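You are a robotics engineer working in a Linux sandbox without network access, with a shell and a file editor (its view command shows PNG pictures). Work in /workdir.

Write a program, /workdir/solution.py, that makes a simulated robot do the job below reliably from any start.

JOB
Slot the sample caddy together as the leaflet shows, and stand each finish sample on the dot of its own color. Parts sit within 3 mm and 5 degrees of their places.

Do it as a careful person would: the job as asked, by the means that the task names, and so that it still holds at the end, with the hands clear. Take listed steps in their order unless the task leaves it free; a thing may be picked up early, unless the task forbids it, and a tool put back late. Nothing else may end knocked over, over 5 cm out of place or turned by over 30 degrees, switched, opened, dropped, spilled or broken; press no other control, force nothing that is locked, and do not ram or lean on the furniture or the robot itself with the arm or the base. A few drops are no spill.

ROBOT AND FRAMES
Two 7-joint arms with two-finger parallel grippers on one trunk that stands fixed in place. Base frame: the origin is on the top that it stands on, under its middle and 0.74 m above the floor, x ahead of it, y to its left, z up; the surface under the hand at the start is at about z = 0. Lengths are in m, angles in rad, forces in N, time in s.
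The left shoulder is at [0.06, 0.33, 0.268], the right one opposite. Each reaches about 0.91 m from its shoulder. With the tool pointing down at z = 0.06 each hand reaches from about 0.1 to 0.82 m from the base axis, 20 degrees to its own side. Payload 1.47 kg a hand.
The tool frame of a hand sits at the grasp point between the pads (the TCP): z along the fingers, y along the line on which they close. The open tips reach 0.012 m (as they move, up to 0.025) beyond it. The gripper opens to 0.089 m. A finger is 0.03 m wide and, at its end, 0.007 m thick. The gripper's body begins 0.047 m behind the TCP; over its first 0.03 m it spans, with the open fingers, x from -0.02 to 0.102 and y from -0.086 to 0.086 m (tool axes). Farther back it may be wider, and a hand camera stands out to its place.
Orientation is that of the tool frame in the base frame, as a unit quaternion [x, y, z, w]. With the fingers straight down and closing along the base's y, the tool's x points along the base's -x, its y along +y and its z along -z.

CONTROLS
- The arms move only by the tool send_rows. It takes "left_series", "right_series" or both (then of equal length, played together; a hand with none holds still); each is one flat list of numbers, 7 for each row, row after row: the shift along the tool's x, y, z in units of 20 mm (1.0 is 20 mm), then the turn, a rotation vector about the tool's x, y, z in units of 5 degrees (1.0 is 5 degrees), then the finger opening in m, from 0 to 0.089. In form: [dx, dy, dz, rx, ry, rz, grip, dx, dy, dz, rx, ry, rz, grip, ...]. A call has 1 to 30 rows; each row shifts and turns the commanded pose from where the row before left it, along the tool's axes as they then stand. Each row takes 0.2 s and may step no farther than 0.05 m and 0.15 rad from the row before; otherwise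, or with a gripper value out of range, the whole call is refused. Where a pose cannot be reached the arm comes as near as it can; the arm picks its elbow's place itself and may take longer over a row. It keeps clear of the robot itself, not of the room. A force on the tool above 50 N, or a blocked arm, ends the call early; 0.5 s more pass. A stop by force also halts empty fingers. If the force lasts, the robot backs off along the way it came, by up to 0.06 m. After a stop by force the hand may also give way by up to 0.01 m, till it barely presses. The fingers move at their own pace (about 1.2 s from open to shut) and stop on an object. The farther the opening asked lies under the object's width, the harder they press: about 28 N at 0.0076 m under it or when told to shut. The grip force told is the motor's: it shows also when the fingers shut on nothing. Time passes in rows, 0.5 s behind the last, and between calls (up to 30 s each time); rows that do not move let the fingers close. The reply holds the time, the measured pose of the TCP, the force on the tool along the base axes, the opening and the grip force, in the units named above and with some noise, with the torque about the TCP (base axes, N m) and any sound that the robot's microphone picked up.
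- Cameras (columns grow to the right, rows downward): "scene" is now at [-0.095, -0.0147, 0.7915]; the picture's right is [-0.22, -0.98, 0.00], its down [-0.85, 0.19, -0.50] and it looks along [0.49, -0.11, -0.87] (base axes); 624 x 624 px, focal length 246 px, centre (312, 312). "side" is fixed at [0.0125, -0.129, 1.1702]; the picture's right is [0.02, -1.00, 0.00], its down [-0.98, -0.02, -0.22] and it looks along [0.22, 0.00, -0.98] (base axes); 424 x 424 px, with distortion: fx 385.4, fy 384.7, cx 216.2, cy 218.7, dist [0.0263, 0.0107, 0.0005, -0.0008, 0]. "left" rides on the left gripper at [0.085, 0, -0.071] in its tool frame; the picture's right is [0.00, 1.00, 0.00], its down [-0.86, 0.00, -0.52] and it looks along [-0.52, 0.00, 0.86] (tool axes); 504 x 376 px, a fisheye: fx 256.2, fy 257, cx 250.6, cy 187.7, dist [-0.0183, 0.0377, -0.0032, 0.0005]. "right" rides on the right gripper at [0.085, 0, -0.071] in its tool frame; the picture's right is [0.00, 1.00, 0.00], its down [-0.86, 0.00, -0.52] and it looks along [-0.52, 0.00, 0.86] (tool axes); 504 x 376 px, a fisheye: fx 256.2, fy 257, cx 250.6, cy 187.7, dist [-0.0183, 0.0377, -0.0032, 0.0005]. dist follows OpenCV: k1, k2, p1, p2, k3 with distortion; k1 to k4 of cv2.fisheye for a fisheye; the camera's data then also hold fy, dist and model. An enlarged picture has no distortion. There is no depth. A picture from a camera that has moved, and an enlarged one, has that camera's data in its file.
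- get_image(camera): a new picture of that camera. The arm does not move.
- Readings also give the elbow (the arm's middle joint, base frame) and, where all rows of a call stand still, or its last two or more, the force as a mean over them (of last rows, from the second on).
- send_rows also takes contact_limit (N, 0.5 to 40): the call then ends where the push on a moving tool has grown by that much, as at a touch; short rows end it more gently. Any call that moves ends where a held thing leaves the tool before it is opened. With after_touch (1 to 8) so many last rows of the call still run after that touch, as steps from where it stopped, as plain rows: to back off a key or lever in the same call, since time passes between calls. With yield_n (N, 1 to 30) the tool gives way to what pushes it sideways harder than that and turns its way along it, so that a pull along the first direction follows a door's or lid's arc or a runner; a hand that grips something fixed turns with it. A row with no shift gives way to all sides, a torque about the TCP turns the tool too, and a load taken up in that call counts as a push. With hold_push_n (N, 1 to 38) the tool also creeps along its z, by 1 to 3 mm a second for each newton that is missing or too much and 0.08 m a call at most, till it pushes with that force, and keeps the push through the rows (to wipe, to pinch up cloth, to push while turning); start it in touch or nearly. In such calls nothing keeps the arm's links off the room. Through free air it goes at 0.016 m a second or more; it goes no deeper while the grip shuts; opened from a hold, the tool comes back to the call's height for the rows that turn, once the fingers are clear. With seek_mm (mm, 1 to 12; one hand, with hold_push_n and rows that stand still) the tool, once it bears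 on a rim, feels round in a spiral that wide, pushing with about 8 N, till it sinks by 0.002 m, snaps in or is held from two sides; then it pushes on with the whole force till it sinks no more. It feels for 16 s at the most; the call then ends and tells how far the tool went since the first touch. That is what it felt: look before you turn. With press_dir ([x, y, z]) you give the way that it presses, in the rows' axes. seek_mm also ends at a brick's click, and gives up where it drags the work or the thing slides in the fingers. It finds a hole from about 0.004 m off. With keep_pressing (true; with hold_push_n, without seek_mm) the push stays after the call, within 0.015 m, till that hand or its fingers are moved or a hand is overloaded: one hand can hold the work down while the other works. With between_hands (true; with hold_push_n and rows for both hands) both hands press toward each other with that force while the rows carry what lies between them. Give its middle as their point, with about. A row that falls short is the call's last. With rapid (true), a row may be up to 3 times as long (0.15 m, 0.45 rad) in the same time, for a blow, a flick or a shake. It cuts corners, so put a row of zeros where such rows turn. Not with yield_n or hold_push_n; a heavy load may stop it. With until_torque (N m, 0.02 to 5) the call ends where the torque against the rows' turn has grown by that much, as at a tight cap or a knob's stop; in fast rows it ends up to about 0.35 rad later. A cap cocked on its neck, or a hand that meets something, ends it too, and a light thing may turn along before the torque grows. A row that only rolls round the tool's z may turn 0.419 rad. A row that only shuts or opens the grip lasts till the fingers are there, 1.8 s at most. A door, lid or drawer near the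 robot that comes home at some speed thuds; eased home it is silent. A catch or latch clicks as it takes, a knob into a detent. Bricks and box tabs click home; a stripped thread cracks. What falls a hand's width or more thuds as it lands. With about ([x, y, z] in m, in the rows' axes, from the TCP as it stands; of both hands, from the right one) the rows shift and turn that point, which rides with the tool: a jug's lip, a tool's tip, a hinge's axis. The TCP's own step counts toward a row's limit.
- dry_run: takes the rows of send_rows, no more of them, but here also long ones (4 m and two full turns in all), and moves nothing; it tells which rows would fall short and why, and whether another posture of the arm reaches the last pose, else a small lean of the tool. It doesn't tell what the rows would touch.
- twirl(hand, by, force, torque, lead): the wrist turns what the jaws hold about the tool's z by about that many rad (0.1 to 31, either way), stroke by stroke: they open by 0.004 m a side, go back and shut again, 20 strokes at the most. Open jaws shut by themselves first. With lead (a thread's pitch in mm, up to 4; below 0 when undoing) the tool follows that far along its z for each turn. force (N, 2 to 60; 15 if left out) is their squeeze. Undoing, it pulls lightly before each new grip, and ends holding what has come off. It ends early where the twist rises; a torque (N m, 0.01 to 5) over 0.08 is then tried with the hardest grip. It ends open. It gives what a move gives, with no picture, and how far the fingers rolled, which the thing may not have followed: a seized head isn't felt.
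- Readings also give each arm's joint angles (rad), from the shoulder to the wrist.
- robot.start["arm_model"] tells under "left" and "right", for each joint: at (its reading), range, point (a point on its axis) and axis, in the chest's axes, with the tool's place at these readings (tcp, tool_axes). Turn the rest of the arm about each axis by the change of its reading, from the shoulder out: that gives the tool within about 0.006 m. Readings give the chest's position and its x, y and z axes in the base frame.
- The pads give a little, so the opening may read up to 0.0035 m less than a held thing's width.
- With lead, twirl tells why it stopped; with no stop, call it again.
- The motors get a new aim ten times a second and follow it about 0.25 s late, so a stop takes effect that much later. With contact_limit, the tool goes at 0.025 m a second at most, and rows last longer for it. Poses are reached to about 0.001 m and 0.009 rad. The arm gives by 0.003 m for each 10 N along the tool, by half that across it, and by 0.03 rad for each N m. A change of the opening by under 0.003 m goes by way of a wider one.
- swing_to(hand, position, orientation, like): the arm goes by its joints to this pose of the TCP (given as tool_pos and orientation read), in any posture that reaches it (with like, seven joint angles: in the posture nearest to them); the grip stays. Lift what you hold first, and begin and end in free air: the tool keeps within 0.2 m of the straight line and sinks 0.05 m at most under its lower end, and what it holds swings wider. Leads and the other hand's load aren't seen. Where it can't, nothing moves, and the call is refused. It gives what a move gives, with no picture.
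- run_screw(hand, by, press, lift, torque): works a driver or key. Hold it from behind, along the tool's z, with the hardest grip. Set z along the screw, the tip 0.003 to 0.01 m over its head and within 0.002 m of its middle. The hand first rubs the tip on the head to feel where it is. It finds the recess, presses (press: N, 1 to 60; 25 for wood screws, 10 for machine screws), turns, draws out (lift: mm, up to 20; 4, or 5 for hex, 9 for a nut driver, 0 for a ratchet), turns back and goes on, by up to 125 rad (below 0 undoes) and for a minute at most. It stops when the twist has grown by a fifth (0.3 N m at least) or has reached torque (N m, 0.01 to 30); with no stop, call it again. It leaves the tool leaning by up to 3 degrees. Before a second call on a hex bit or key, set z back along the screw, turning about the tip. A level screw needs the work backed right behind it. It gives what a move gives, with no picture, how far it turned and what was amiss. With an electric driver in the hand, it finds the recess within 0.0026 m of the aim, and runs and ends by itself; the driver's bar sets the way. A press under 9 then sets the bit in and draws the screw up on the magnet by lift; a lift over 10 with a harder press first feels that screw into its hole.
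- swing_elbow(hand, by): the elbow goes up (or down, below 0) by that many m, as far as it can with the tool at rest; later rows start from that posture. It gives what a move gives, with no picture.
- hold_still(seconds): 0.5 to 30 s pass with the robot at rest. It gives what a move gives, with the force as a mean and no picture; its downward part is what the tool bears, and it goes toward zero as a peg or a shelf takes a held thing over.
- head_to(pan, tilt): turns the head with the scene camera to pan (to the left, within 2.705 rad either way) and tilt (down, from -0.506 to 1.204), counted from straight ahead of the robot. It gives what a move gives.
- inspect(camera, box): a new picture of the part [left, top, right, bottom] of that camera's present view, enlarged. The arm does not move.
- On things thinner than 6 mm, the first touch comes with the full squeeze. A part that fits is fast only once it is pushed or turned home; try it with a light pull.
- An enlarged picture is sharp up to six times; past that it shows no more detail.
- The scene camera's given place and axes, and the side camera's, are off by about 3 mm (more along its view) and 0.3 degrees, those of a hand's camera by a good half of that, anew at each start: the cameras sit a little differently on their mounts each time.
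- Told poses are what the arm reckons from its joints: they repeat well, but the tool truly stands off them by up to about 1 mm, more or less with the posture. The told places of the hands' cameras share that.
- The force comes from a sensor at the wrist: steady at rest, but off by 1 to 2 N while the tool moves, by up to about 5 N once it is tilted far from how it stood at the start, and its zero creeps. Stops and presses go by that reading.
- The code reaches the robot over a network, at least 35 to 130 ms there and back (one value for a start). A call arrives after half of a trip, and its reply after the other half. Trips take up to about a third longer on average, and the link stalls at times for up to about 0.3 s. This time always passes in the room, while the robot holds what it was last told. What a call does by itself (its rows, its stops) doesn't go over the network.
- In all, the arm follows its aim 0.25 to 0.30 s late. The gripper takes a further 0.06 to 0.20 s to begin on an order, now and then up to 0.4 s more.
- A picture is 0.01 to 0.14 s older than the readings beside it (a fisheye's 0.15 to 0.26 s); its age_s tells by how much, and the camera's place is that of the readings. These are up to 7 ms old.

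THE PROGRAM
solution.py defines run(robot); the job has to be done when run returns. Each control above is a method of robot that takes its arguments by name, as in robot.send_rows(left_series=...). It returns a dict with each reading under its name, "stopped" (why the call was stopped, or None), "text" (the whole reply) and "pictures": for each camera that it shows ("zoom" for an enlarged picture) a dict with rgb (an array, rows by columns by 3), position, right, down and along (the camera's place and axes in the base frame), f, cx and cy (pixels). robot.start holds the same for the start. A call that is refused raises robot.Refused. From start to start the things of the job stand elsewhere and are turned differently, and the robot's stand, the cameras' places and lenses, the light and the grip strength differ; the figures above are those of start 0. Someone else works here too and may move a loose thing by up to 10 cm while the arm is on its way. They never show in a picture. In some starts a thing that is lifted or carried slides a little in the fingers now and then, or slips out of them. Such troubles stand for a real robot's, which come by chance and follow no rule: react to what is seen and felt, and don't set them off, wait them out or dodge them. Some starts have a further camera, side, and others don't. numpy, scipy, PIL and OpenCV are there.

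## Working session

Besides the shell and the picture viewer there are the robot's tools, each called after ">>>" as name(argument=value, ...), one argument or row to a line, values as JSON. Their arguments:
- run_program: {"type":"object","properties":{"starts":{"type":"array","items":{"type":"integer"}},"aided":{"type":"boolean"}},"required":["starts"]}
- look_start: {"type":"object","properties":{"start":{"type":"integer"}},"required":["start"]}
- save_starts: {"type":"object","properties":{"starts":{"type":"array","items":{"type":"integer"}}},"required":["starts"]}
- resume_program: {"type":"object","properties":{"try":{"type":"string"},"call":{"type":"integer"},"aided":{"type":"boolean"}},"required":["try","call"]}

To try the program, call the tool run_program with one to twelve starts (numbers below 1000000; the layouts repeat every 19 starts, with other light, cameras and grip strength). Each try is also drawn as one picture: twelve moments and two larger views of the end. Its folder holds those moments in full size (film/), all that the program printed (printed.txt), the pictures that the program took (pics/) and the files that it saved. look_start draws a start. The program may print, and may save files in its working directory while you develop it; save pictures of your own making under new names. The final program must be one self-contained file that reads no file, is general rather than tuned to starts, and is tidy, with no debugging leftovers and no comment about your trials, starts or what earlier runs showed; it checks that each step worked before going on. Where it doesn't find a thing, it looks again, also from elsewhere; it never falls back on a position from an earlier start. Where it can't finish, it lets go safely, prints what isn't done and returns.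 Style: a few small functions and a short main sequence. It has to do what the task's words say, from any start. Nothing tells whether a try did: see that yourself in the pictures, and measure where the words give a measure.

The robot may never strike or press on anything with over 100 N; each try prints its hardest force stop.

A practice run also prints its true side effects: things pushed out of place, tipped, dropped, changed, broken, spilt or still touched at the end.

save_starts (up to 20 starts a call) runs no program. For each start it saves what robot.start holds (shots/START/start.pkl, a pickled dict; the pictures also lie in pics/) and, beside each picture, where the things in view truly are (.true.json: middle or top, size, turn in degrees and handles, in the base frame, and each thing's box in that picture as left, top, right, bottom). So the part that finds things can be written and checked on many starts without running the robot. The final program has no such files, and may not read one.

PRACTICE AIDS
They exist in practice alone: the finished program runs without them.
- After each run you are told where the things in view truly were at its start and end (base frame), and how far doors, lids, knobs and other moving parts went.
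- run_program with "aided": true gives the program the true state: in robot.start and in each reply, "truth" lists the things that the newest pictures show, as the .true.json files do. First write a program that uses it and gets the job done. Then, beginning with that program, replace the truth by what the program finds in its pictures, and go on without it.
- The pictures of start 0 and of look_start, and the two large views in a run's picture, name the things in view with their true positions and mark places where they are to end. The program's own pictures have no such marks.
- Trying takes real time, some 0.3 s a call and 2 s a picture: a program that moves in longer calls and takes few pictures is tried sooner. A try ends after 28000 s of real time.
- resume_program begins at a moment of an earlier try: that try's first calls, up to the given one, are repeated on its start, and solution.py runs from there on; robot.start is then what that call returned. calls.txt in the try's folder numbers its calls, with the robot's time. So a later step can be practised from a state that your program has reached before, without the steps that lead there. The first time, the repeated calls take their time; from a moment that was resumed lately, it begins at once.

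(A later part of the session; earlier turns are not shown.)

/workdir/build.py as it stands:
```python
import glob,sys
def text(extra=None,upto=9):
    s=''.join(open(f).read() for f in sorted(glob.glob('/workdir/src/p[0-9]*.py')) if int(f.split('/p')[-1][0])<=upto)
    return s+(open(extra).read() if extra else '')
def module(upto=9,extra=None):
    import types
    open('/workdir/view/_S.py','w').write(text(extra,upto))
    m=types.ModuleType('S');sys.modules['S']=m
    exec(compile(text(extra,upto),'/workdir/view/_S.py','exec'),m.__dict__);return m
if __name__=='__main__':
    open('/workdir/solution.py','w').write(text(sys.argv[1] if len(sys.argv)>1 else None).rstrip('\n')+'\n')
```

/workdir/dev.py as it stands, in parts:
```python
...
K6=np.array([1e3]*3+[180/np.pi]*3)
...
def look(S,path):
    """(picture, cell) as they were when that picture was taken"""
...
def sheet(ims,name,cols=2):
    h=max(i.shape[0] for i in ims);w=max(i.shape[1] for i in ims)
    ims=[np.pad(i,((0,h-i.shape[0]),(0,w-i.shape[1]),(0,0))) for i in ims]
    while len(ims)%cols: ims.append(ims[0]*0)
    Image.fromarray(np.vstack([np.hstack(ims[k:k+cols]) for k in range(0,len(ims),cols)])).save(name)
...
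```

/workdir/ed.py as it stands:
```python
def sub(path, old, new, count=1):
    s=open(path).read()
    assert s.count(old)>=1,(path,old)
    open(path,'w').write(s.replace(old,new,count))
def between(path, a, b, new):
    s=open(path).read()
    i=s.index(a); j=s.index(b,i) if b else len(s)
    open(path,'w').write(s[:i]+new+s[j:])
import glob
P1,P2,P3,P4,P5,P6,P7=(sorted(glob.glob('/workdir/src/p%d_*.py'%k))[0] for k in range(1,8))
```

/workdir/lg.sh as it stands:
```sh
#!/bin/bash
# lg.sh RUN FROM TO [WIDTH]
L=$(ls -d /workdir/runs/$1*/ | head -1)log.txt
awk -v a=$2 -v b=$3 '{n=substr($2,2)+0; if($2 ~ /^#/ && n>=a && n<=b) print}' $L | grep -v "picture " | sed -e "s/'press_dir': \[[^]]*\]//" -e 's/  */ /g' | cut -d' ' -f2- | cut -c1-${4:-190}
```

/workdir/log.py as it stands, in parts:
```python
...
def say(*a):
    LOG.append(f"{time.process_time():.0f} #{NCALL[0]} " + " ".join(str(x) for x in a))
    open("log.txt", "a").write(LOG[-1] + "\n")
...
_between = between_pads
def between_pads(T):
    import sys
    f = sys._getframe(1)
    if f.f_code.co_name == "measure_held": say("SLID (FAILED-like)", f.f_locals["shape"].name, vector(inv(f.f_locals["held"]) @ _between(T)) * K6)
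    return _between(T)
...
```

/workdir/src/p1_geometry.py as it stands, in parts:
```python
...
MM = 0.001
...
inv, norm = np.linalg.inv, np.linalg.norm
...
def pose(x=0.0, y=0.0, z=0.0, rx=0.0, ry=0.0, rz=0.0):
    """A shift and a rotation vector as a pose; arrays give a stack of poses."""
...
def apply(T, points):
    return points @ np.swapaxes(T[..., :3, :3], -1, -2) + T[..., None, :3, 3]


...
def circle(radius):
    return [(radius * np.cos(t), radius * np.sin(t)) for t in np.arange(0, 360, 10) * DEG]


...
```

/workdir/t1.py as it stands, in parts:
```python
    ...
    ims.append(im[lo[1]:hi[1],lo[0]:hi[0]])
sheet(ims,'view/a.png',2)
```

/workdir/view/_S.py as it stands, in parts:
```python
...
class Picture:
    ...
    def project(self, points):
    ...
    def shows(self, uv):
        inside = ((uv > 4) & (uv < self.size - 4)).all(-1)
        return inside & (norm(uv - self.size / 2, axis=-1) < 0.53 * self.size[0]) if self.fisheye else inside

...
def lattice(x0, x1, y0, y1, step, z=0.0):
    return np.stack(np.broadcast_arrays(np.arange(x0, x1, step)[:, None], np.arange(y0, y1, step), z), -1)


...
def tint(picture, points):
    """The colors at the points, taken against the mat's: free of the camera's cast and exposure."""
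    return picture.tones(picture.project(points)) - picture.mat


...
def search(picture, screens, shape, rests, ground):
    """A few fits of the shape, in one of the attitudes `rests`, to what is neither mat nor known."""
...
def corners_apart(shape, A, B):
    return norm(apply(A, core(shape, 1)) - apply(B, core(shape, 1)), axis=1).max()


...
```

```bash
cd /workdir && python3 - <<'E'
from ed import *
sub('log.py','''    if f.f_code.co_name == "measure_held": say(''','''    if f.f_code.co_name == "measure_held" and corners_apart(f.f_locals["shape"], _between(T), f.f_locals["held"]) > 3 * MM: say(''')
E
cat > t_slip.py <<'E'
import glob,re,numpy as np,sys
for d in sorted(glob.glob('runs/01[5-9]*/log.txt')+glob.glob('runs/02*/log.txt')):
    out=[];n=0;t0=None;force=[]
    for l in open(d):
        m=re.search(r'plan (.*?) at',l)
        if m: name=m.group(1).split()[-1]
        m=re.search(r'(send_rows|swing_to) (\w+) ([\d.]+) \[(.*?)\].*gap ([\d.]+) ([\d.]+)',l)
        if m:
            t,g,f=float(m.group(3)),float(m.group(5)),float(m.group(6))
            if t0 is None and f>15 and g>0.003: t0=t;n+=1;force.append(f)
            if 'left the tool' in l: out.append(f'{n}:{name} OUT after {t-t0:.1f}s');t0=None
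            elif t0 and f<12 and 'thud' not in l:
                t0=None
        m=re.search(r'SLID \(FAILED-like\) (.*?) \[(.*?)\]',l)
        if m:
            v=np.array(m.group(2).split(),float)
            if np.abs(v[[0,2]]).max()>2.8 or abs(v[4])>1.5: out.append(f'{n}:{name} {v[[0,2,4]].round(1)}')
    print(d.split('/')[1],n,f'{np.median(force) if force else 0:.0f}N',*out[:12],sep=' | ')
E
python3 t_slip.py
```

```text
015_start22 | 17 | 27N
015_start31 | 13 | 24N
016_start41 | 22 | 27N
017_start43 | 17 | 26N
018_start45 | 18 | 23N
018_start51 | 10 | 27N
018_start52 | 17 | 27N
018_start56 | 17 | 28N
018_start57 | 5 | 28N | 5:side OUT after 1.9s
018_start58 | 18 | 25N
019_start60 | 17 | 27N | 11:clip [ 0.  -3.9  0. ]
019_start61 | 13 | 27N | 5:side [-2.  -2.8  3.9] | 6:side [-3.6 -6.   4.6]
019_start62 | 19 | 27N | 4:divider [ 2.2  4.8 -0.4] | 5:divider [-3.   2.7  1.6] | 11:clip [-0. -3.  0.]
019_start63 | 0 | 0N
019_start64 | 13 | 27N | 5:side [-0.6 -0.   2.1]
019_start65 | 0 | 0N
019_start66 | 17 | 24N
019_start67 | 17 | 27N
019_start68 | 17 | 23N
019_start69 | 17 | 27N | 5:side [-0.8 -2.   2.9] | 12:sample [ 0.  -8.1  0. ]
019_start70 | 17 | 28N
019_start71 | 17 | 27N
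021_start72 | 17 | 28N
021_start73 | 17 | 28N
021_start74 | 17 | 27N
021_start75 | 12 | 28N | 12:sample OUT after 2.7s
021_start76 | 15 | 28N | 5:side [-1.9 -2.9  3.9] | 5:side [-1.9 -2.9  3.9] | 15:sample OUT after 4.7s
021_start77 | 20 | 28N | 6:side [-5.8 -9.7  7.8] | 6:side [-5.8 -9.7  7.8] | 7:panel [-7.3 -5.4  3.7] | 7:panel [-7.3 -5.4  3.7] | 8:clip OUT after 2.9s | 12:clip OUT after 4.1s | 20:sample OUT after 2.2s
021_start78 | 17 | 27N
021_start79 | 17 | 27N
021_start80 | 17 | 27N | 6:side [-3.  -4.2  3.4] | 6:side [-3.  -4.2  3.4] | 10:clip [-0.  -6.6 -0. ] | 10:clip [-0.  -6.6 -0. ]
021_start81 | 17 | 27N | 11:clip [ 0.  -4.1  0. ] | 11:clip [ 0.  -4.1  0. ] | 12:sample [-0.  -5.4 -0. ] | 12:sample [-0.  -5.4 -0. ] | 14:sample [-0.  -5.6 -0. ] | 14:sample [-0.  -5.6 -0. ]
021_start82 | 17 | 24N
021_start83 | 19 | 26N | 11:clip OUT after 16.4s | 16:clip [0.  2.9 0. ] | 19:clip [ 0.   2.8 -0. ]
```

```bash
cd /workdir && ./lg.sh 021_start75 348 362 200; echo; ./lg.sh 021_start76 404 416 200; echo; ./lg.sh 021_start83 305 345 200
```

```text
#348 send_rows left 558.1 [250.1 428.1 131.9] F [-0.4, 0.0, -0.4] gap 0.0551 0.0 {'contact_limit': 6} 
#350 refine track finish sample [250.25 428.31 0.14 -0.2 -0.25 119.7 ] share 0.83 shown 0.99 close 0.74 moved [-0.18 -0.07 0.08 -0.18 -0.02 -0.05]
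#350 locate finish sample [250.25 428.31 0.14 -0.19 -0.25 119.72] share 0.83 shown 0.99 close 0.74 moved [-0.18 -0.07 0.08 -0.18 -0.02 -0.03]
#351 send_rows left 561.8 [249.6 427.3 86.9] F [-0.3, 0.0, -0.3] gap 0.0551 0.0 {'contact_limit': 6} 
#352 send_rows left 563.9 [249.7 427.4 87.2] F [-0.4, 0.0, -0.2] gap 0.0447 27.8 
#353 send_rows left 566.6 [249.8 427.8 255.9] F [-0.4, 0.0, -0.5] gap 0.0 22.1 stopped in row 6 (left hand): the held thing left the tool; the commanded pose is now the measured one heard: thud
#353 plan finish sample at [250.25 428.31 0.14 119.7 ] arm left grip [-0. 0. 87. 0. 0. 0.] q [ 0.59 -1.32 -0.61 2.63 -0.6 1.74 0.3 ] cost 9 (array([-0.04, -0.19, -0.34]), np.int64(14))
#354 swing_to left 568.8 [249.6 427.4 256.1] F [-0.3, 0.0, -0.4] gap 0.0 21.8 
#355 swing_to left 569.6 [249.5 427.5 256.1] F [-0.3, 0.0, -0.4] gap 0.0 21.9 
#356 send_rows left 571.3 [249.5 427.5 256.1] F [-0.3, 0.0, -0.3] gap 0.0548 0.1 
#358 refine track finish sample [251. 428.74 0.14 -0.35 -0.07 178.36] share 0.07 shown 0.98 close 0.11 moved [-0.75 -0.44 -0. 0.06 -0.02 -1.34]
#358 locate finish sample [239.41 438.13 0.11 -0.37 -0.16 179.69] share 0.18 shown 0.99 close 0.17 moved [10.89 -9.77 0. -0. -0.01 -0.01]
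#358 search finish sample [220.11 474.04 0. -0. 0. -0.01] share 0.50 shown 0.99
#358 search corner clip [225.74 469.59 0. 0. -0. 82.6 ] share 0.58 shown 0.99
#358 take FAILED the finish sample is not where it was
#359 swing_to left 575.4 [333.8 493. 234.7] F [-0.3, -0.2, -0.3] gap 0.0548 0.1 
#361 search corner clip [193.37 497.26 -0. -0. 0. 80.55] share 0.53 shown 0.99
#362 swing_to left 580.3 [521.3 278.8 395.7] F [-0.5, 0.0, -0.6] gap 0.0548 0.1 

#405 refine track finish sample [ 503.97 -584.55 0.16 0.17 -0.29 -156.31] share 0.89 shown 0.99 close 0.67 moved [-0.1 -0.05 0.13 0.03 0.04 -1.81]
#406 send_rows right 673.4 [ 503.4 -584.6 87.3] F [0.7, -0.4, 0.2] gap 0.0549 0.2 {'contact_limit': 6} 
#407 send_rows right 675.4 [ 503.3 -584.6 86.9] F [0.5, -0.5, 0.4] gap 0.0445 27.2 
#408 send_rows right 677.3 [ 502.7 -583.9 256.6] F [0.5, -0.4, -1.0] gap 0.0445 26.9 
#409 swing_to right 680.1 [ 447.4 -174.2 262.6] F [-2.5, 6.3, 0.0] gap 0.0 21.9 stopped (right hand): the held thing left the tool; the commanded pose is now the measured one heard: thud
#409 put FAILED the right arm did not arrive: stopped (right hand): the held thing left the tool; the commanded pose is now the measured one
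#409 plan finish sample at [ 503.97 -584.55 0.16 -156.31] arm right grip [-0. 0. 87. 0. 0. 0.] q [-0.73 0.12 0.22 1.82 -0.03 1.2 1.18] cost 7 (array([0.44, 0.25, 0.07]), np.int64(4))
#410 swing_to right 682.7 [ 503.8 -584.2 256.7] F [1.0, -0.3, 0.3] gap 0.0 21.3 
#411 send_rows right 684.4 [ 503. -584. 256.7] F [0.7, -0.4, 0.1] gap 0.0543 0.1 
#413 refine track finish sample [ 504.05 -584.89 0.16 -0.26 -0. 83.69] share 0.00 shown 0.99 close 0.00 moved [-0.33 -0.11 -0. 0. -0. 0. ]
#413 locate finish sample [ 515.55 -578.45 0.17 -0.26 -0. 83.69] share 0.10 shown 0.99 close 0.06 moved [ 7.34 -10.83 -0. 0.01 -0. 0. ]
#413 search finish sample [ 531.75 -483.7 -0. 0. -0. 0.04] share 0.44 shown 0.99
#413 search corner clip [ 728.19 -682.71 -0. 0. 0. -1.73] share 0.67 shown 0.77
#413 take FAILED the finish sample is not where it was
#414 swing_to right 688.6 [ 343.8 -587.5 357.3] F [0.8, -0.5, -0.1] gap 0.0543 0.1 
#416 search corner clip [ 549.34 -495.89 -0. 0. 0. 0.14] share 0.59 shown 0.84

#306 refine track caddy [352.36 112.4 20.45 -0.07 -0.13 -6.15] share 0.87 shown 0.57 close 0.72 moved [ 0.06 -0.32 0.45 -0.06 -0.13 0.06]
#306 locate caddy [352.36 112.4 20.45 -0.07 -0.13 -6.15] share 0.87 shown 0.57 close 0.72 moved [ 0.07 -0.32 0.45 -0.06 -0.13 0.06]
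#306 refine look_twice caddy [352.36 112.4 20.45 -0.07 -0.13 -6.15] share 0.86 shown 0.60 close 0.70 moved [-0. -0. 0. -0. 0. -0.]
#306 refine track corner clip [308.24 214.43 58.21 -0.19 0.11 174.56] share 0.74 shown 0.89 close 0.61 moved [-0.28 -0.67 -0. -0. 0. 0.71]
#306 locate corner clip [308.24 214.43 58.21 -0.19 0.11 174.55] share 0.74 shown 0.89 close 0.61 moved [-0.28 -0.67 -0. -0. 0. 0.71]
#306 is_seated True
#306 ===== 10 corner clip
#306 plan corner clip at [55.61 73.16 -0. 8.68] arm left grip [24.68 0. 31.68 0. 45. 0. ] q [ 0.48 -0.07 0.03 2.28 0.45 1.6 -2.63] cost 64 
#307 swing_to left 495.8 [313.8 121.2 259.5] F [-0.1, 0.2, 0.6] gap 0.03 0.0 
#308 swing_to left 498.1 [247.6 102.1 201.7] F [0.8, 0.6, 1.1] gap 0.03 0.0 
#309 send_rows left 499.5 [247.7 102.2 201.6] F [0.8, 0.6, 1.2] gap 0.0332 0.0 
#311 refine track corner clip [55.36 73.36 -0.06 -0.01 -0.02 11.09] share 0.94 shown 0.99 close 0.80 moved [-0.21 0.24 -0.06 -0.01 -0.02 2.41]
#312 send_rows left 509.0 [123.9 85. 76.6] F [0.8, 0.5, 1.0] gap 0.0332 0.0 {'contact_limit': 6} 
#314 refine track corner clip [55.11 73.39 -0.33 -0.02 -0.08 10.84] share 0.95 shown 1.00 close 0.78 moved [-0.25 0.08 -0.27 -0.02 -0.07 -0.25]
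#315 send_rows left 513.5 [79.6 78.1 31.3] F [1.0, 0.4, 1.3] gap 0.0332 0.0 {'contact_limit': 6} 
#316 send_rows left 514.9 [79.5 78.1 31.2] F [1.1, 0.8, 1.5] gap 0.0228 25.8 
#317 send_rows left 517.4 [247.7 103.4 201. ] F [1.1, 0.3, 0.9] gap 0.0228 26.0 
#317 put FAILED swing_to was refused: it found no way there; nothing moved
#317 put FAILED swing_to was refused: it found no way there; nothing moved
#318 swing_to left 522.1 [302. 19.8 333.6] F [0.2, -0.2, -0.3] gap 0.0228 25.6 
#318 put FAILED swing_to was refused: it found no way there; nothing moved
#319 swing_to left 526.0 [248.1 102.7 201.7] F [1.0, 0.2, 1.0] gap 0.0228 25.9 
#320 send_rows left 531.3 [170.7 94.5 123.4] F [0.6, 0.8, 0.5] gap 0.0 20.3 {'contact_limit': 6} stopped in row 5 (left hand): the held thing left the tool; the commanded pose is now the measured one 
#321 send_rows left 535.8 [170.8 94.4 27.9] F [1.0, 0.8, 1.5] gap 0.0 20.5 {'contact_limit': 6} 
#322 send_rows left 537.5 [170.7 94.5 28.2] F [0.8, 1.8, 2.9] gap 0.0296 0.1 
#323 send_rows left 539.9 [338.4 126.6 198.7] F [0.7, 0.5, 0.9] gap 0.03 0.1 
#323 put_back done
#323 plan corner clip at [55.11 73.39 -0.33 10.84] arm left grip [24.68 0. 31.68 0. 45. 0. ] q [ 0.47 -0.1 0.01 2.31 0.45 1.59 -2.62] cost 76 
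#324 swing_to left 545.2 [246. 110.1 201.9] F [1.1, 0.4, 1.0] gap 0.03 0.1 
#325 send_rows left 546.5 [246. 110.3 201.6] F [0.8, 0.4, 0.9] gap 0.0328 0.0 
#327 refine track corner clip [54.5 72.69 -0.33 -0.01 -0.08 9.18] share 0.00 shown 0.99 close 0.01 moved [-0.72 -0.57 0.01 0. -0. -1.65]
#327 locate corner clip [ 46.22 66.65 -0.35 0. -0.09 -13.48] share 0.17 shown 0.99 close 0.09 moved [-10. -4.94 -0. -0. -0.01 -24.31]
#327 search corner clip [250.04 113.05 -0. 0. -0. 11.24] share 0.89 shown 0.99
#327 take FAILED the corner clip is not where it was
#327 plan corner clip at [250.04 113.05 -0. 11.24] arm right grip [13.47 0. 38.15 0. 15. 0. ] q [ 1.71 -0.11 -0.32 2.25 -0.35 0.92 1.39] cost 25 
#328 swing_to left 550.5 [540.5 96. 393.1] F [-0.2, 0.4, 0.3] gap 0.0328 0.1 
#329 swing_to left 552.0 [540.5 96. 393.1] F [-0.4, 0.4, 0.4] gap 0.0328 0.0 
#330 swing_to left 554.0 [606.2 140.4 780.8] F [-0.5, 0.2, -0.9] gap 0.0328 0.0 
#331 swing_to right 557.2 [192.7 102. 208.8] F [-0.1, 0.3, 0.0] gap 0.0888 0.1 
#332 send_rows right 559.6 [192. 101.6 207.9] F [-0.2, -0.1, -0.3] gap 0.0328 0.1 
#334 refine track corner clip [ 251.01 112.71 -0.04 0. 0. -169.09] share 0.89 shown 0.99 close 0.75 moved [-0.88 0.53 -0.04 -0. 0. -0.33]
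#334 search finish sample [-49.36 333.07 -0. 0. 0. 0.02] share 0.54 shown 0.39
#334 search corner clip [-67.36 332.06 0. 0. -0. 54.74] share 0.57 shown 0.65
#335 send_rows right 567.2 [225.8 107.8 82.9] F [0.2, -0.1, -0.2] gap 0.0328 0.1 {'contact_limit': 6} 
#337 refine track corner clip [ 250.82 112.66 -0.34 0.05 -0.04 -169.7 ] share 0.87 shown 1.00 close 0.65 moved [ 0.2 0.01 -0.31 0.03 0.03 -0.61]
#337 locate corner clip [ 250.82 112.66 -0.34 0.05 -0.04 -169.7 ] share 0.87 shown 1.00 close 0.65 moved [ 0.2 0.01 -0.31 0.03 0.03 -0.61]
#338 send_rows right 571.2 [238.4 110.1 37.8] F [-0.1, -0.3, -0.1] gap 0.0328 0.0 {'contact_limit': 6} 
#339 send_rows right 572.6 [238.3 109.9 37.8] F [0.0, -0.1, 0.2] gap 0.0228 25.8 
#340 send_rows right 574.6 [193. 101.4 208.6] F [-0.2, 0.2, 0.2] gap 0.0228 25.9 
#341 swing_to right 576.4 [296.8 90.8 226. ] F [0.4, -0.1, -0.2] gap 0.0228 26.0 
#342 swing_to right 578.9 [285.9 10.4 208.6] F [0.1, 0.1, 0.0] gap 0.0228 25.7 
#345 refine track caddy [352.1 111.93 19.45 0.09 0.47 -6.07] share 0.83 shown 0.77 close 0.69 moved [-0.21 -0.5 -0.55 0.06 0.47 0.09]
#345 locate caddy [352.09 111.93 19.46 0.09 0.47 -6.06] share 0.83 shown 0.77 close 0.69 moved [-0.21 -0.5 -0.54 0.07 0.47 0.09]
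#345 refine look_twice caddy [352.1 111.93 19.45 0.09 0.47 -6.07] share 0.78 shown 0.63 close 0.69 moved [-0. -0. 0. 0. -0. -0.]
#345 refine track corner clip [287.98 21.92 170.22 0.14 -0.43 -96.38] share 0.63 shown 0.64 close 0.53 moved [ 0. -0.24 -0.56 0.08 0. 0.01]
#345 locate corner clip [287.95 21.93 170.09 0.14 -0.42 -96.39] share 0.64 shown 0.65 close 0.54 moved [ 0. -0.27 7.31 0.08 0. -0. ]
#345 refine measure_held corner clip [287.99 21.77 170.78 0.15 -0.43 -96.37] share 0.51 shown 0.85 close 0.43 moved [ 0.15 -0.21 -0.01 0.09 0.01 0.02]
#345 line_up tool off home [ 29.9 -2.09 -108.52 -0.84 -0.11 0.11] lag [ 0.33 -0.15 -0.28 -0.28 -0.05 0.19]
```

```bash
cd /workdir; ls -l --time-style=full-iso runs/021_start*/film.png runs/021_start*/log.txt runs/021_start*/look_0000.pkl | awk '{print $7, $9}' | cut -c1-8,19- | head -40; cat > t6.py <<'E'
import build,sys,glob
from dev import *
S=build.module()
def crop(path,pt,half=45,sc=4):
    p,c=look(S,path);uv=p.project(np.array(pt))
    if not p.shows(uv): return None
    im=np.pad(np.asarray(p.data['rgb'],np.uint8),((half,half),(half,half),(0,0)));u,v=uv.astype(int)
    im=cv2.resize(im[v:v+2*half,u:u+2*half],None,fx=sc,fy=sc,interpolation=cv2.INTER_CUBIC)
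    im=((im/255.)**0.7*255).astype(np.uint8).copy()
    cv2.putText(im,path[-21:-4],(3,14),0,0.45,(255,255,0));return im,np.linalg.norm(p.eye-pt)
ims=[]
for run,a,pt in (('75',354,(0.211,0.468,0.023)),('76',410,(0.533,-0.476,0.023)),('77',640,(0.123,0.079,0.023))):
    got=[crop(f,pt,55,3) for f in sorted(glob.glob(f'runs/021_start{run}/look_*.pkl')) if int(f[-8:-4])>=a]
    got=sorted([g for g in got if g],key=lambda g:g[1])[:4];ims+=[g[0] for g in got]
sheet(ims,'view/a.png',4)
E
python3 t6.py
```

```text
00:00:00 runs/021_start72/film.png
20:14:31 runs/021_start72/log.txt
00:00:00 runs/021_start73/film.png
20:12:43 runs/021_start73/log.txt
00:00:00 runs/021_start74/film.png
20:14:24 runs/021_start74/log.txt
00:00:00 runs/021_start75/film.png
20:15:06 runs/021_start75/log.txt
00:00:00 runs/021_start76/film.png
20:18:37 runs/021_start76/log.txt
00:00:00 runs/021_start77/film.png
20:34:10 runs/021_start77/log.txt
00:00:00 runs/021_start78/film.png
20:10:29 runs/021_start78/log.txt
00:00:00 runs/021_start79/film.png
20:11:15 runs/021_start79/log.txt
00:00:00 runs/021_start80/film.png
20:14:18 runs/021_start80/log.txt
00:00:00 runs/021_start81/film.png
20:11:54 runs/021_start81/log.txt
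00:00:00 runs/021_start82/film.png
20:12:16 runs/021_start82/log.txt
00:00:00 runs/021_start83/film.png
22:09:47 runs/021_start83/log.txtls: cannot access 'runs/021_start*/look_0000.pkl': No such file or directory
```

View /workdir/view/a.png

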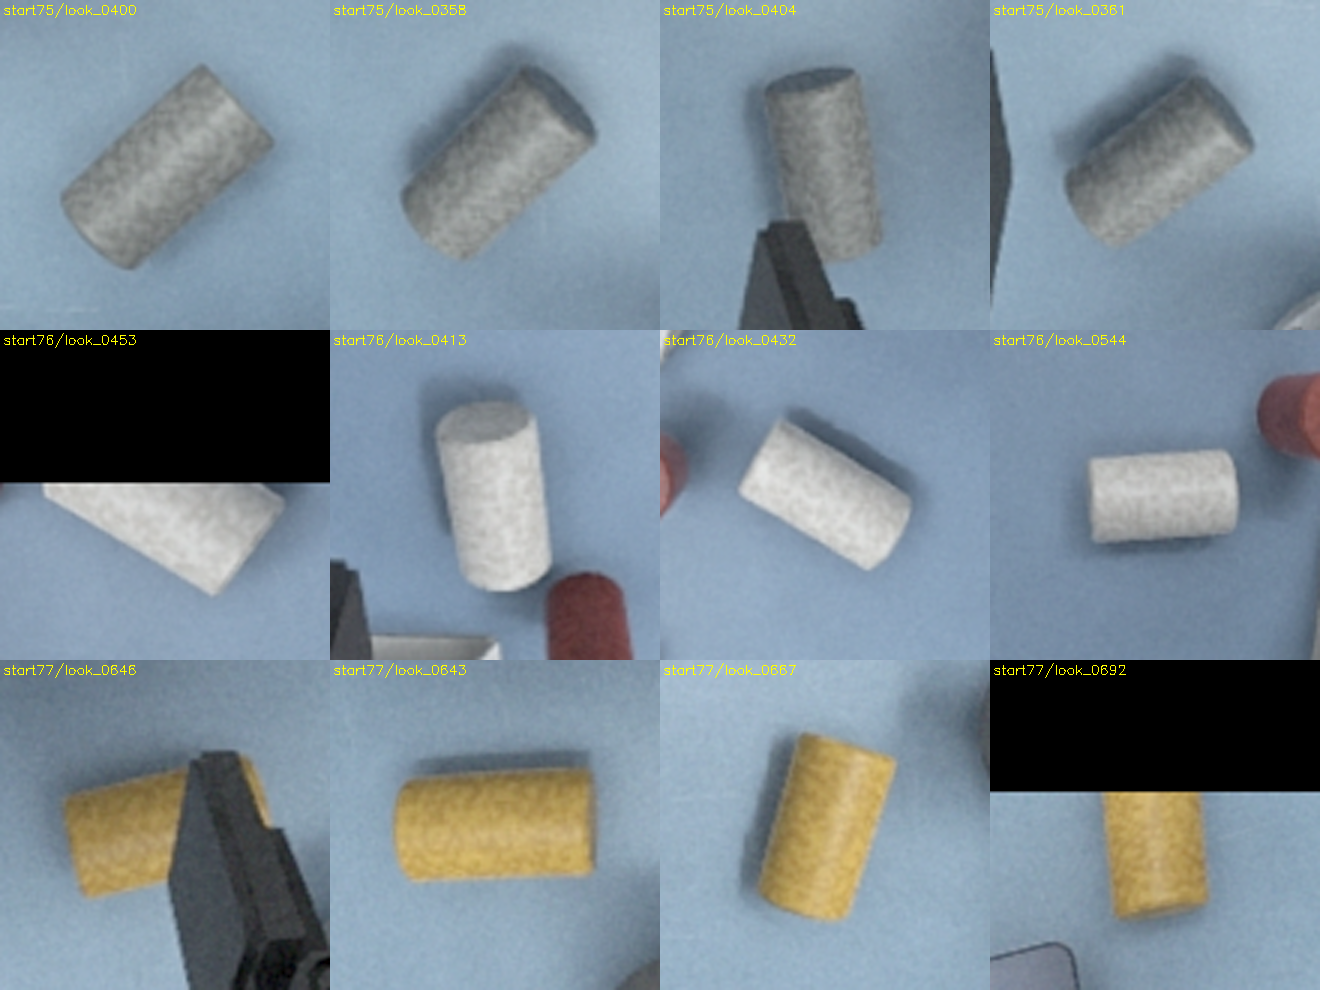

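```bash
cd /workdir && grep -h "plan corner" runs/021_start77/log.txt | cut -c1-120; cat > t6.py <<'E'
import build,sys,glob
from dev import *
S=build.module()
def crop(path,pt,mm=30,px=330):
    p,c=look(S,path);uv=p.project(np.array(pt));d=np.linalg.norm(p.eye-pt)
    if not p.shows(uv): return None
    half=int(mm*1e-3*p.data['f']/d)
    im=np.pad(np.asarray(p.data['rgb'],np.uint8),((half,half),(half,half),(0,0)));u,v=uv.astype(int)
    im=cv2.resize(im[v:v+2*half,u:u+2*half],(px,px),interpolation=cv2.INTER_CUBIC)
    im=((im/255.)**0.6*255).astype(np.uint8).copy()
    cv2.putText(im,path[-21:-4],(3,14),0,0.45,(255,255,0));return im,d
if __name__=='__main__':
    ims=[crop('runs/021_start75/look_0400.pkl',(0.211,0.468,0.023),60)[0],crop('runs/021_start77/look_0643.pkl',(0.123,0.079,0.023),60)[0],crop('runs/021_start76/look_0544.pkl',(0.533,-0.476,0.023),60)[0],crop('runs/021_start75/look_0404.pkl',(0.211,0.468,0.023),60)[0]]
    for n in (327,334,337): ims.append(crop(f'runs/021_start83/look_{n:04d}.pkl',(0.2508,0.1127,0.011))[0])
    for n in (311,314): ims.append(crop(f'runs/021_start83/look_{n:04d}.pkl',(0.055,0.0734,0.011))[0])
    sheet(ims,'view/a.png',4)
E
python3 t6.py
```

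```text
36 #233 plan corner clip at [ 155.44 -431.74   -0.     45.99] arm right grip [ -6.47   0.    38.15   0.   -15.     0.  ]
39 #244 plan corner clip at [ 155.12 -431.57   -0.51  131.69] arm right grip [ -6.47   0.    38.15   0.   -15.     0.  ]
42 #256 plan corner clip at [ 149.49 -205.78   -0.     18.22] arm left grip [ 6.47  0.   38.15  0.   15.    0.  ] q [ 1.
44 #269 plan corner clip at [ 150.43 -205.63   -0.08   17.84] arm left grip [-0.  0. 39.  0.  0.  0.] q [ 1.59  0.26 -0.
45 #274 plan corner clip at [ 119.06 -508.83   -0.     80.7 ] arm right grip [ -6.47   0.    38.15   0.   -15.     0.  ]
49 #302 plan corner clip at [ 296.36 -586.4     0.     41.66] arm right grip [-0.  0. 39.  0.  0.  0.] q [-0.81 -0.39 -0
59 #416 plan corner clip at [ 171.85 -147.41   -0.     18.39] arm right grip [-0.  0. 39.  0.  0.  0.] q [ 1.95 -1.28 -0
63 #441 plan corner clip at [ 295.63 -586.63   -0.31  130.89] arm right grip [-0.  0. 39.  0.  0.  0.] q [-0.86 -0.39  0
64 #452 plan corner clip at [ 296.22 -587.39   -0.87   40.69] arm right grip [-0.  0. 39.  0.  0.  0.] q [-0.57 -0.4  -0
66 #456 plan corner clip at [ 364.73 -556.55    0.     56.83] arm right grip [-0.  0. 39.  0.  0.  0.] q [-0.68 -0.28  0
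70 #480 plan corner clip at [  50.41 -223.05   -0.     -2.9 ] arm left grip [  0.53   0.    38.15   0.   -15.     0.  ] 
73 #508 plan corner clip at [ 176.36 -177.99    0.    -45.  ] arm left grip [-0.  0. 39.  0.  0.  0.] q [ 1.28  0.19  0.
```

View /workdir/view/a.png

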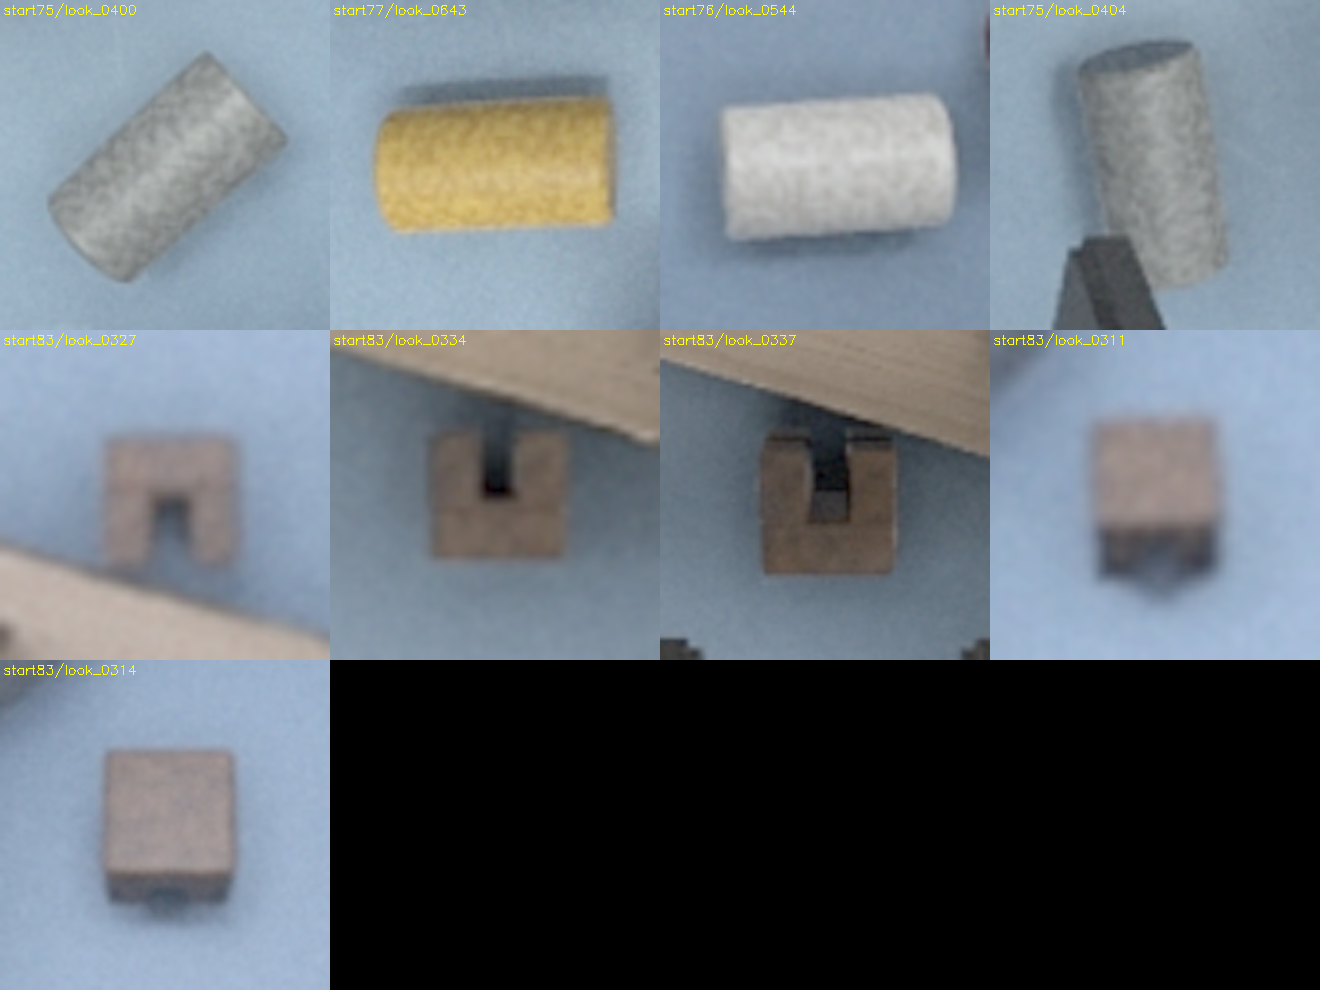

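```bash
cd /workdir && cat > t_notch.py <<'E'
import build,sys,glob,re
from dev import *
S=build.module();MM=S.MM
def feats(p,T):
    Q=T@S.pose(rz=np.arange(4)*np.pi/2)
    corner=S.tint(p,S.apply(Q,S.lattice(0.0065,0.009,0.0065,0.009,0.001,0.022).reshape(-1,3)))
    arm=S.tint(p,S.apply(Q,S.lattice(0.0055,0.009,-0.002,0.0021,0.001,0.022).reshape(-1,3)))
    ref=np.median(corner.reshape(-1,3),0)
    d=np.linalg.norm(arm-ref,axis=-1)
    return d.mean(1),np.linalg.norm(corner-ref,axis=-1).mean()
rows=[]
for d in sorted(glob.glob('runs/01[89]*/')+glob.glob('runs/02*/')):
    try: log=open(d+'log.txt').read().split('\n')
    except: continue
    last={}
    for l in log:
        m=re.match(r'\d+ #(\d+)\s+(refine track|locate) corner clip \[(.*?)\] share ([\d.]+)',l)
        if m:
            v=np.array(m.group(3).split(),float)
            if abs(v[2])<3 and float(m.group(4))>0.6: last[int(m.group(1))]=v
    for n,v in last.items():
        f=d+f'look_{n:04d}.pkl'
        try: p,c=look(S,f)
        except Exception as e: continue
        T=S.pose(*(v/K6));a,k=feats(p,T);dist=np.linalg.norm(p.eye-T[:3,3])
        rows.append((a.max(),d[5:-1],n,dist,np.sort(a)[::-1],k))
rows.sort(key=lambda r:r[0])
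print(len(rows),np.percentile([r[0] for r in rows],[10,50,75]))
for r in rows[-48:]: print(r[1],r[2],f'{r[3]:.2f}',r[4],f'{r[5]:.2f}')
E
python3 t_notch.py
```

```text
252 [0.06 0.09 0.13]
018_start56 259 0.18 [0.14 0.12 0.06 0.04] 0.09
021_start76 255 0.18 [0.15 0.1  0.1  0.03] 0.11
021_start78 247 0.18 [0.15 0.05 0.05 0.03] 0.13
018_start56 308 0.18 [0.15 0.1  0.04 0.04] 0.13
018_start51 271 0.30 [0.15 0.06 0.04 0.03] 0.07
021_start76 281 0.18 [0.15 0.11 0.07 0.06] 0.09
021_start77 515 0.18 [0.16 0.05 0.05 0.04] 0.07
019_start61 233 0.18 [0.17 0.13 0.06 0.05] 0.13
019_start71 232 0.18 [0.17 0.07 0.05 0.04] 0.10
018_start56 234 0.18 [0.17 0.07 0.07 0.07] 0.09
021_start72 321 0.18 [0.17 0.13 0.05 0.04] 0.11
019_start68 275 0.18 [0.17 0.09 0.09 0.05] 0.11
019_start60 232 0.18 [0.17 0.1  0.1  0.06] 0.15
021_start80 254 0.18 [0.18 0.14 0.08 0.05] 0.16
021_start76 230 0.18 [0.18 0.12 0.06 0.05] 0.15
019_start69 252 0.17 [0.19 0.12 0.1  0.06] 0.13
021_start75 238 0.18 [0.19 0.11 0.08 0.07] 0.11
021_start76 306 0.18 [0.21 0.12 0.1  0.08] 0.15
021_start78 269 0.36 [0.22 0.15 0.14 0.06] 0.16
019_start67 306 0.18 [0.22 0.14 0.08 0.08] 0.20
021_start81 249 0.18 [0.22 0.13 0.09 0.07] 0.13
018_start51 274 0.18 [0.22 0.2  0.08 0.06] 0.23
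021_start78 223 0.18 [0.23 0.08 0.07 0.04] 0.16
021_start75 265 0.18 [0.24 0.11 0.08 0.07] 0.20
019_start68 227 0.18 [0.26 0.08 0.08 0.08] 0.18
019_start66 299 0.18 [0.3  0.15 0.12 0.11] 0.18
018_start58 254 0.18 [0.31 0.24 0.16 0.07] 0.27
021_start83 565 0.29 [0.33 0.1  0.07 0.06] 0.11
021_start83 1144 0.18 [0.35 0.24 0.12 0.08] 0.27
021_start83 450 0.29 [0.38 0.07 0.05 0.04] 0.11
021_start83 679 0.29 [0.4  0.08 0.06 0.05] 0.12
021_start83 793 0.29 [0.42 0.06 0.05 0.03] 0.11
021_start83 909 0.29 [0.44 0.07 0.05 0.03] 0.11
021_start78 272 0.20 [0.45 0.23 0.22 0.12] 0.30
021_start83 1141 0.30 [0.46 0.08 0.05 0.05] 0.11
021_start83 568 0.17 [0.6  0.17 0.09 0.08] 0.23
021_start83 453 0.18 [0.61 0.13 0.11 0.07] 0.23
021_start83 682 0.17 [0.74 0.15 0.08 0.06] 0.25
021_start83 796 0.17 [0.77 0.12 0.1  0.06] 0.23
021_start83 912 0.18 [0.87 0.17 0.1  0.1 ] 0.27
021_start83 334 0.30 [0.98 0.07 0.05 0.04] 0.08
021_start77 448 0.18 [0.99 0.09 0.06 0.05] 0.08
021_start77 445 0.30 [1.03 0.08 0.04 0.04] 0.07
021_start83 1024 0.30 [1.11 0.08 0.06 0.05] 0.12
021_start83 337 0.18 [1.26 0.13 0.07 0.07] 0.11
021_start83 1027 0.18 [1.43 0.19 0.1  0.08] 0.09
021_start77 309 0.18 [1.45 0.07 0.06 0.04] 0.08
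021_start77 306 0.29 [1.48 0.15 0.12 0.05] 0.06
```

```bash
cd /workdir && cat > t7.py <<'E'
from t6 import *
import re
ims=[]
for run,n in (('018_start58',254),('019_start66',299),('021_start78',272),('021_start78',269),('021_start83',565),('021_start83',568),('021_start83',1141),('021_start83',1144),('021_start77',306),('021_start77',309),('021_start77',460),('021_start77',463)):
    ls=[l for l in open(f'runs/{run}/log.txt') if re.match(rf'\d+ #{n}\s+(refine track|locate) corner clip',l)]
    v=np.array(re.search(r'\[(.*?)\]',ls[-1]).group(1).split(),float);T=S.pose(*(v/K6))
    f=f'runs/{run}/look_{n:04d}.pkl';p,c=look(S,f)
    pt=T[:3,3]+[0,0,0.011];uv=p.project(pt);half=int(0.03*p.data['f']/np.linalg.norm(p.eye-pt))
    im,_=crop(f,pt);o=uv.astype(int)-half
    for x,y in ((1,1),(1,-1),(-1,1),(-1,-1)):
        q=(p.project(S.apply(T,np.array([[x*0.0115,y*0.0115,0.022]]))[0])-o)*330/(2*half);cv2.circle(im,tuple(q.astype(int)),3,(0,255,0),-1)
    ims.append(im)
sheet(ims,'view/a.png',4)
E
python3 t7.py
```

```text
(no output)
```

View /workdir/view/a.png

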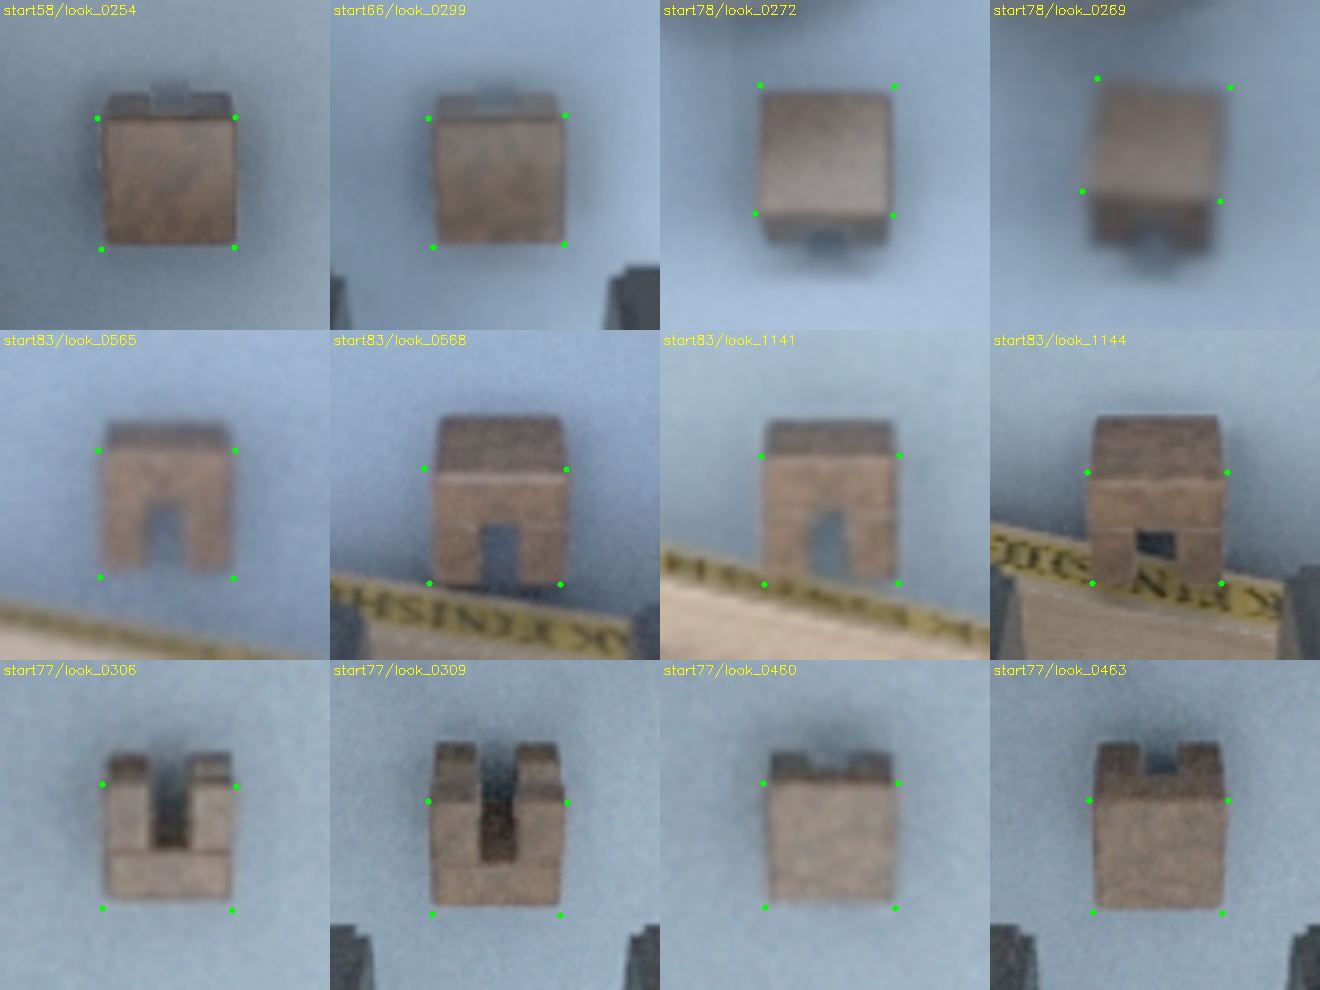

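```bash
cd /workdir && python3 - <<'E'
from ed import *
between('t_notch.py','def feats','rows=[]','''def feats(p,T):
    Q=T@S.pose(rz=np.arange(4)*np.pi/2)
    t=S.tint(p,S.apply(Q,S.lattice(0.005,0.0085,-0.007,0.0075,0.001,0.022).reshape(-1,3))).reshape(4,4,15,3)
    d=np.linalg.norm(t[:,:,6:9].mean(2)-t[:,:,[0,14]].mean(2),axis=-1)
    return d.max(1),0
''')
E
python3 t_notch.py | tail -28
```

```text
019_start66 275 0.17 [0.17 0.08 0.05 0.05] 0.00
019_start62 332 0.18 [0.17 0.06 0.06 0.06] 0.00
018_start56 234 0.18 [0.17 0.11 0.05 0.05] 0.00
019_start61 319 0.18 [0.18 0.15 0.12 0.06] 0.00
019_start68 251 0.18 [0.18 0.09 0.07 0.03] 0.00
021_start81 225 0.18 [0.18 0.07 0.05 0.04] 0.00
019_start68 227 0.18 [0.19 0.1  0.08 0.05] 0.00
021_start77 240 0.18 [0.2  0.09 0.07 0.07] 0.00
021_start83 565 0.29 [0.36 0.15 0.11 0.02] 0.00
021_start83 679 0.29 [0.39 0.13 0.08 0.03] 0.00
021_start83 450 0.29 [0.41 0.16 0.07 0.06] 0.00
021_start83 793 0.29 [0.42 0.14 0.08 0.05] 0.00
021_start83 1141 0.30 [0.43 0.18 0.06 0.06] 0.00
021_start83 909 0.29 [0.43 0.16 0.07 0.04] 0.00
021_start83 453 0.18 [0.47 0.16 0.12 0.1 ] 0.00
021_start83 568 0.17 [0.51 0.13 0.12 0.1 ] 0.00
021_start83 682 0.17 [0.59 0.15 0.11 0.04] 0.00
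021_start83 796 0.17 [0.66 0.18 0.14 0.02] 0.00
021_start83 1144 0.18 [0.67 0.2  0.1  0.09] 0.00
021_start83 912 0.18 [0.69 0.18 0.15 0.12] 0.00
021_start77 448 0.18 [0.95 0.19 0.07 0.05] 0.00
021_start77 445 0.30 [1.09 0.09 0.06 0.03] 0.00
021_start83 334 0.30 [1.19 0.1  0.08 0.08] 0.00
021_start83 337 0.18 [1.22 0.12 0.11 0.07] 0.00
021_start83 1024 0.30 [1.31 0.15 0.09 0.02] 0.00
021_start83 1027 0.18 [1.35 0.23 0.15 0.11] 0.00
021_start77 309 0.18 [1.36 0.14 0.13 0.1 ] 0.00
021_start77 306 0.29 [1.53 0.22 0.13 0.11] 0.00
```

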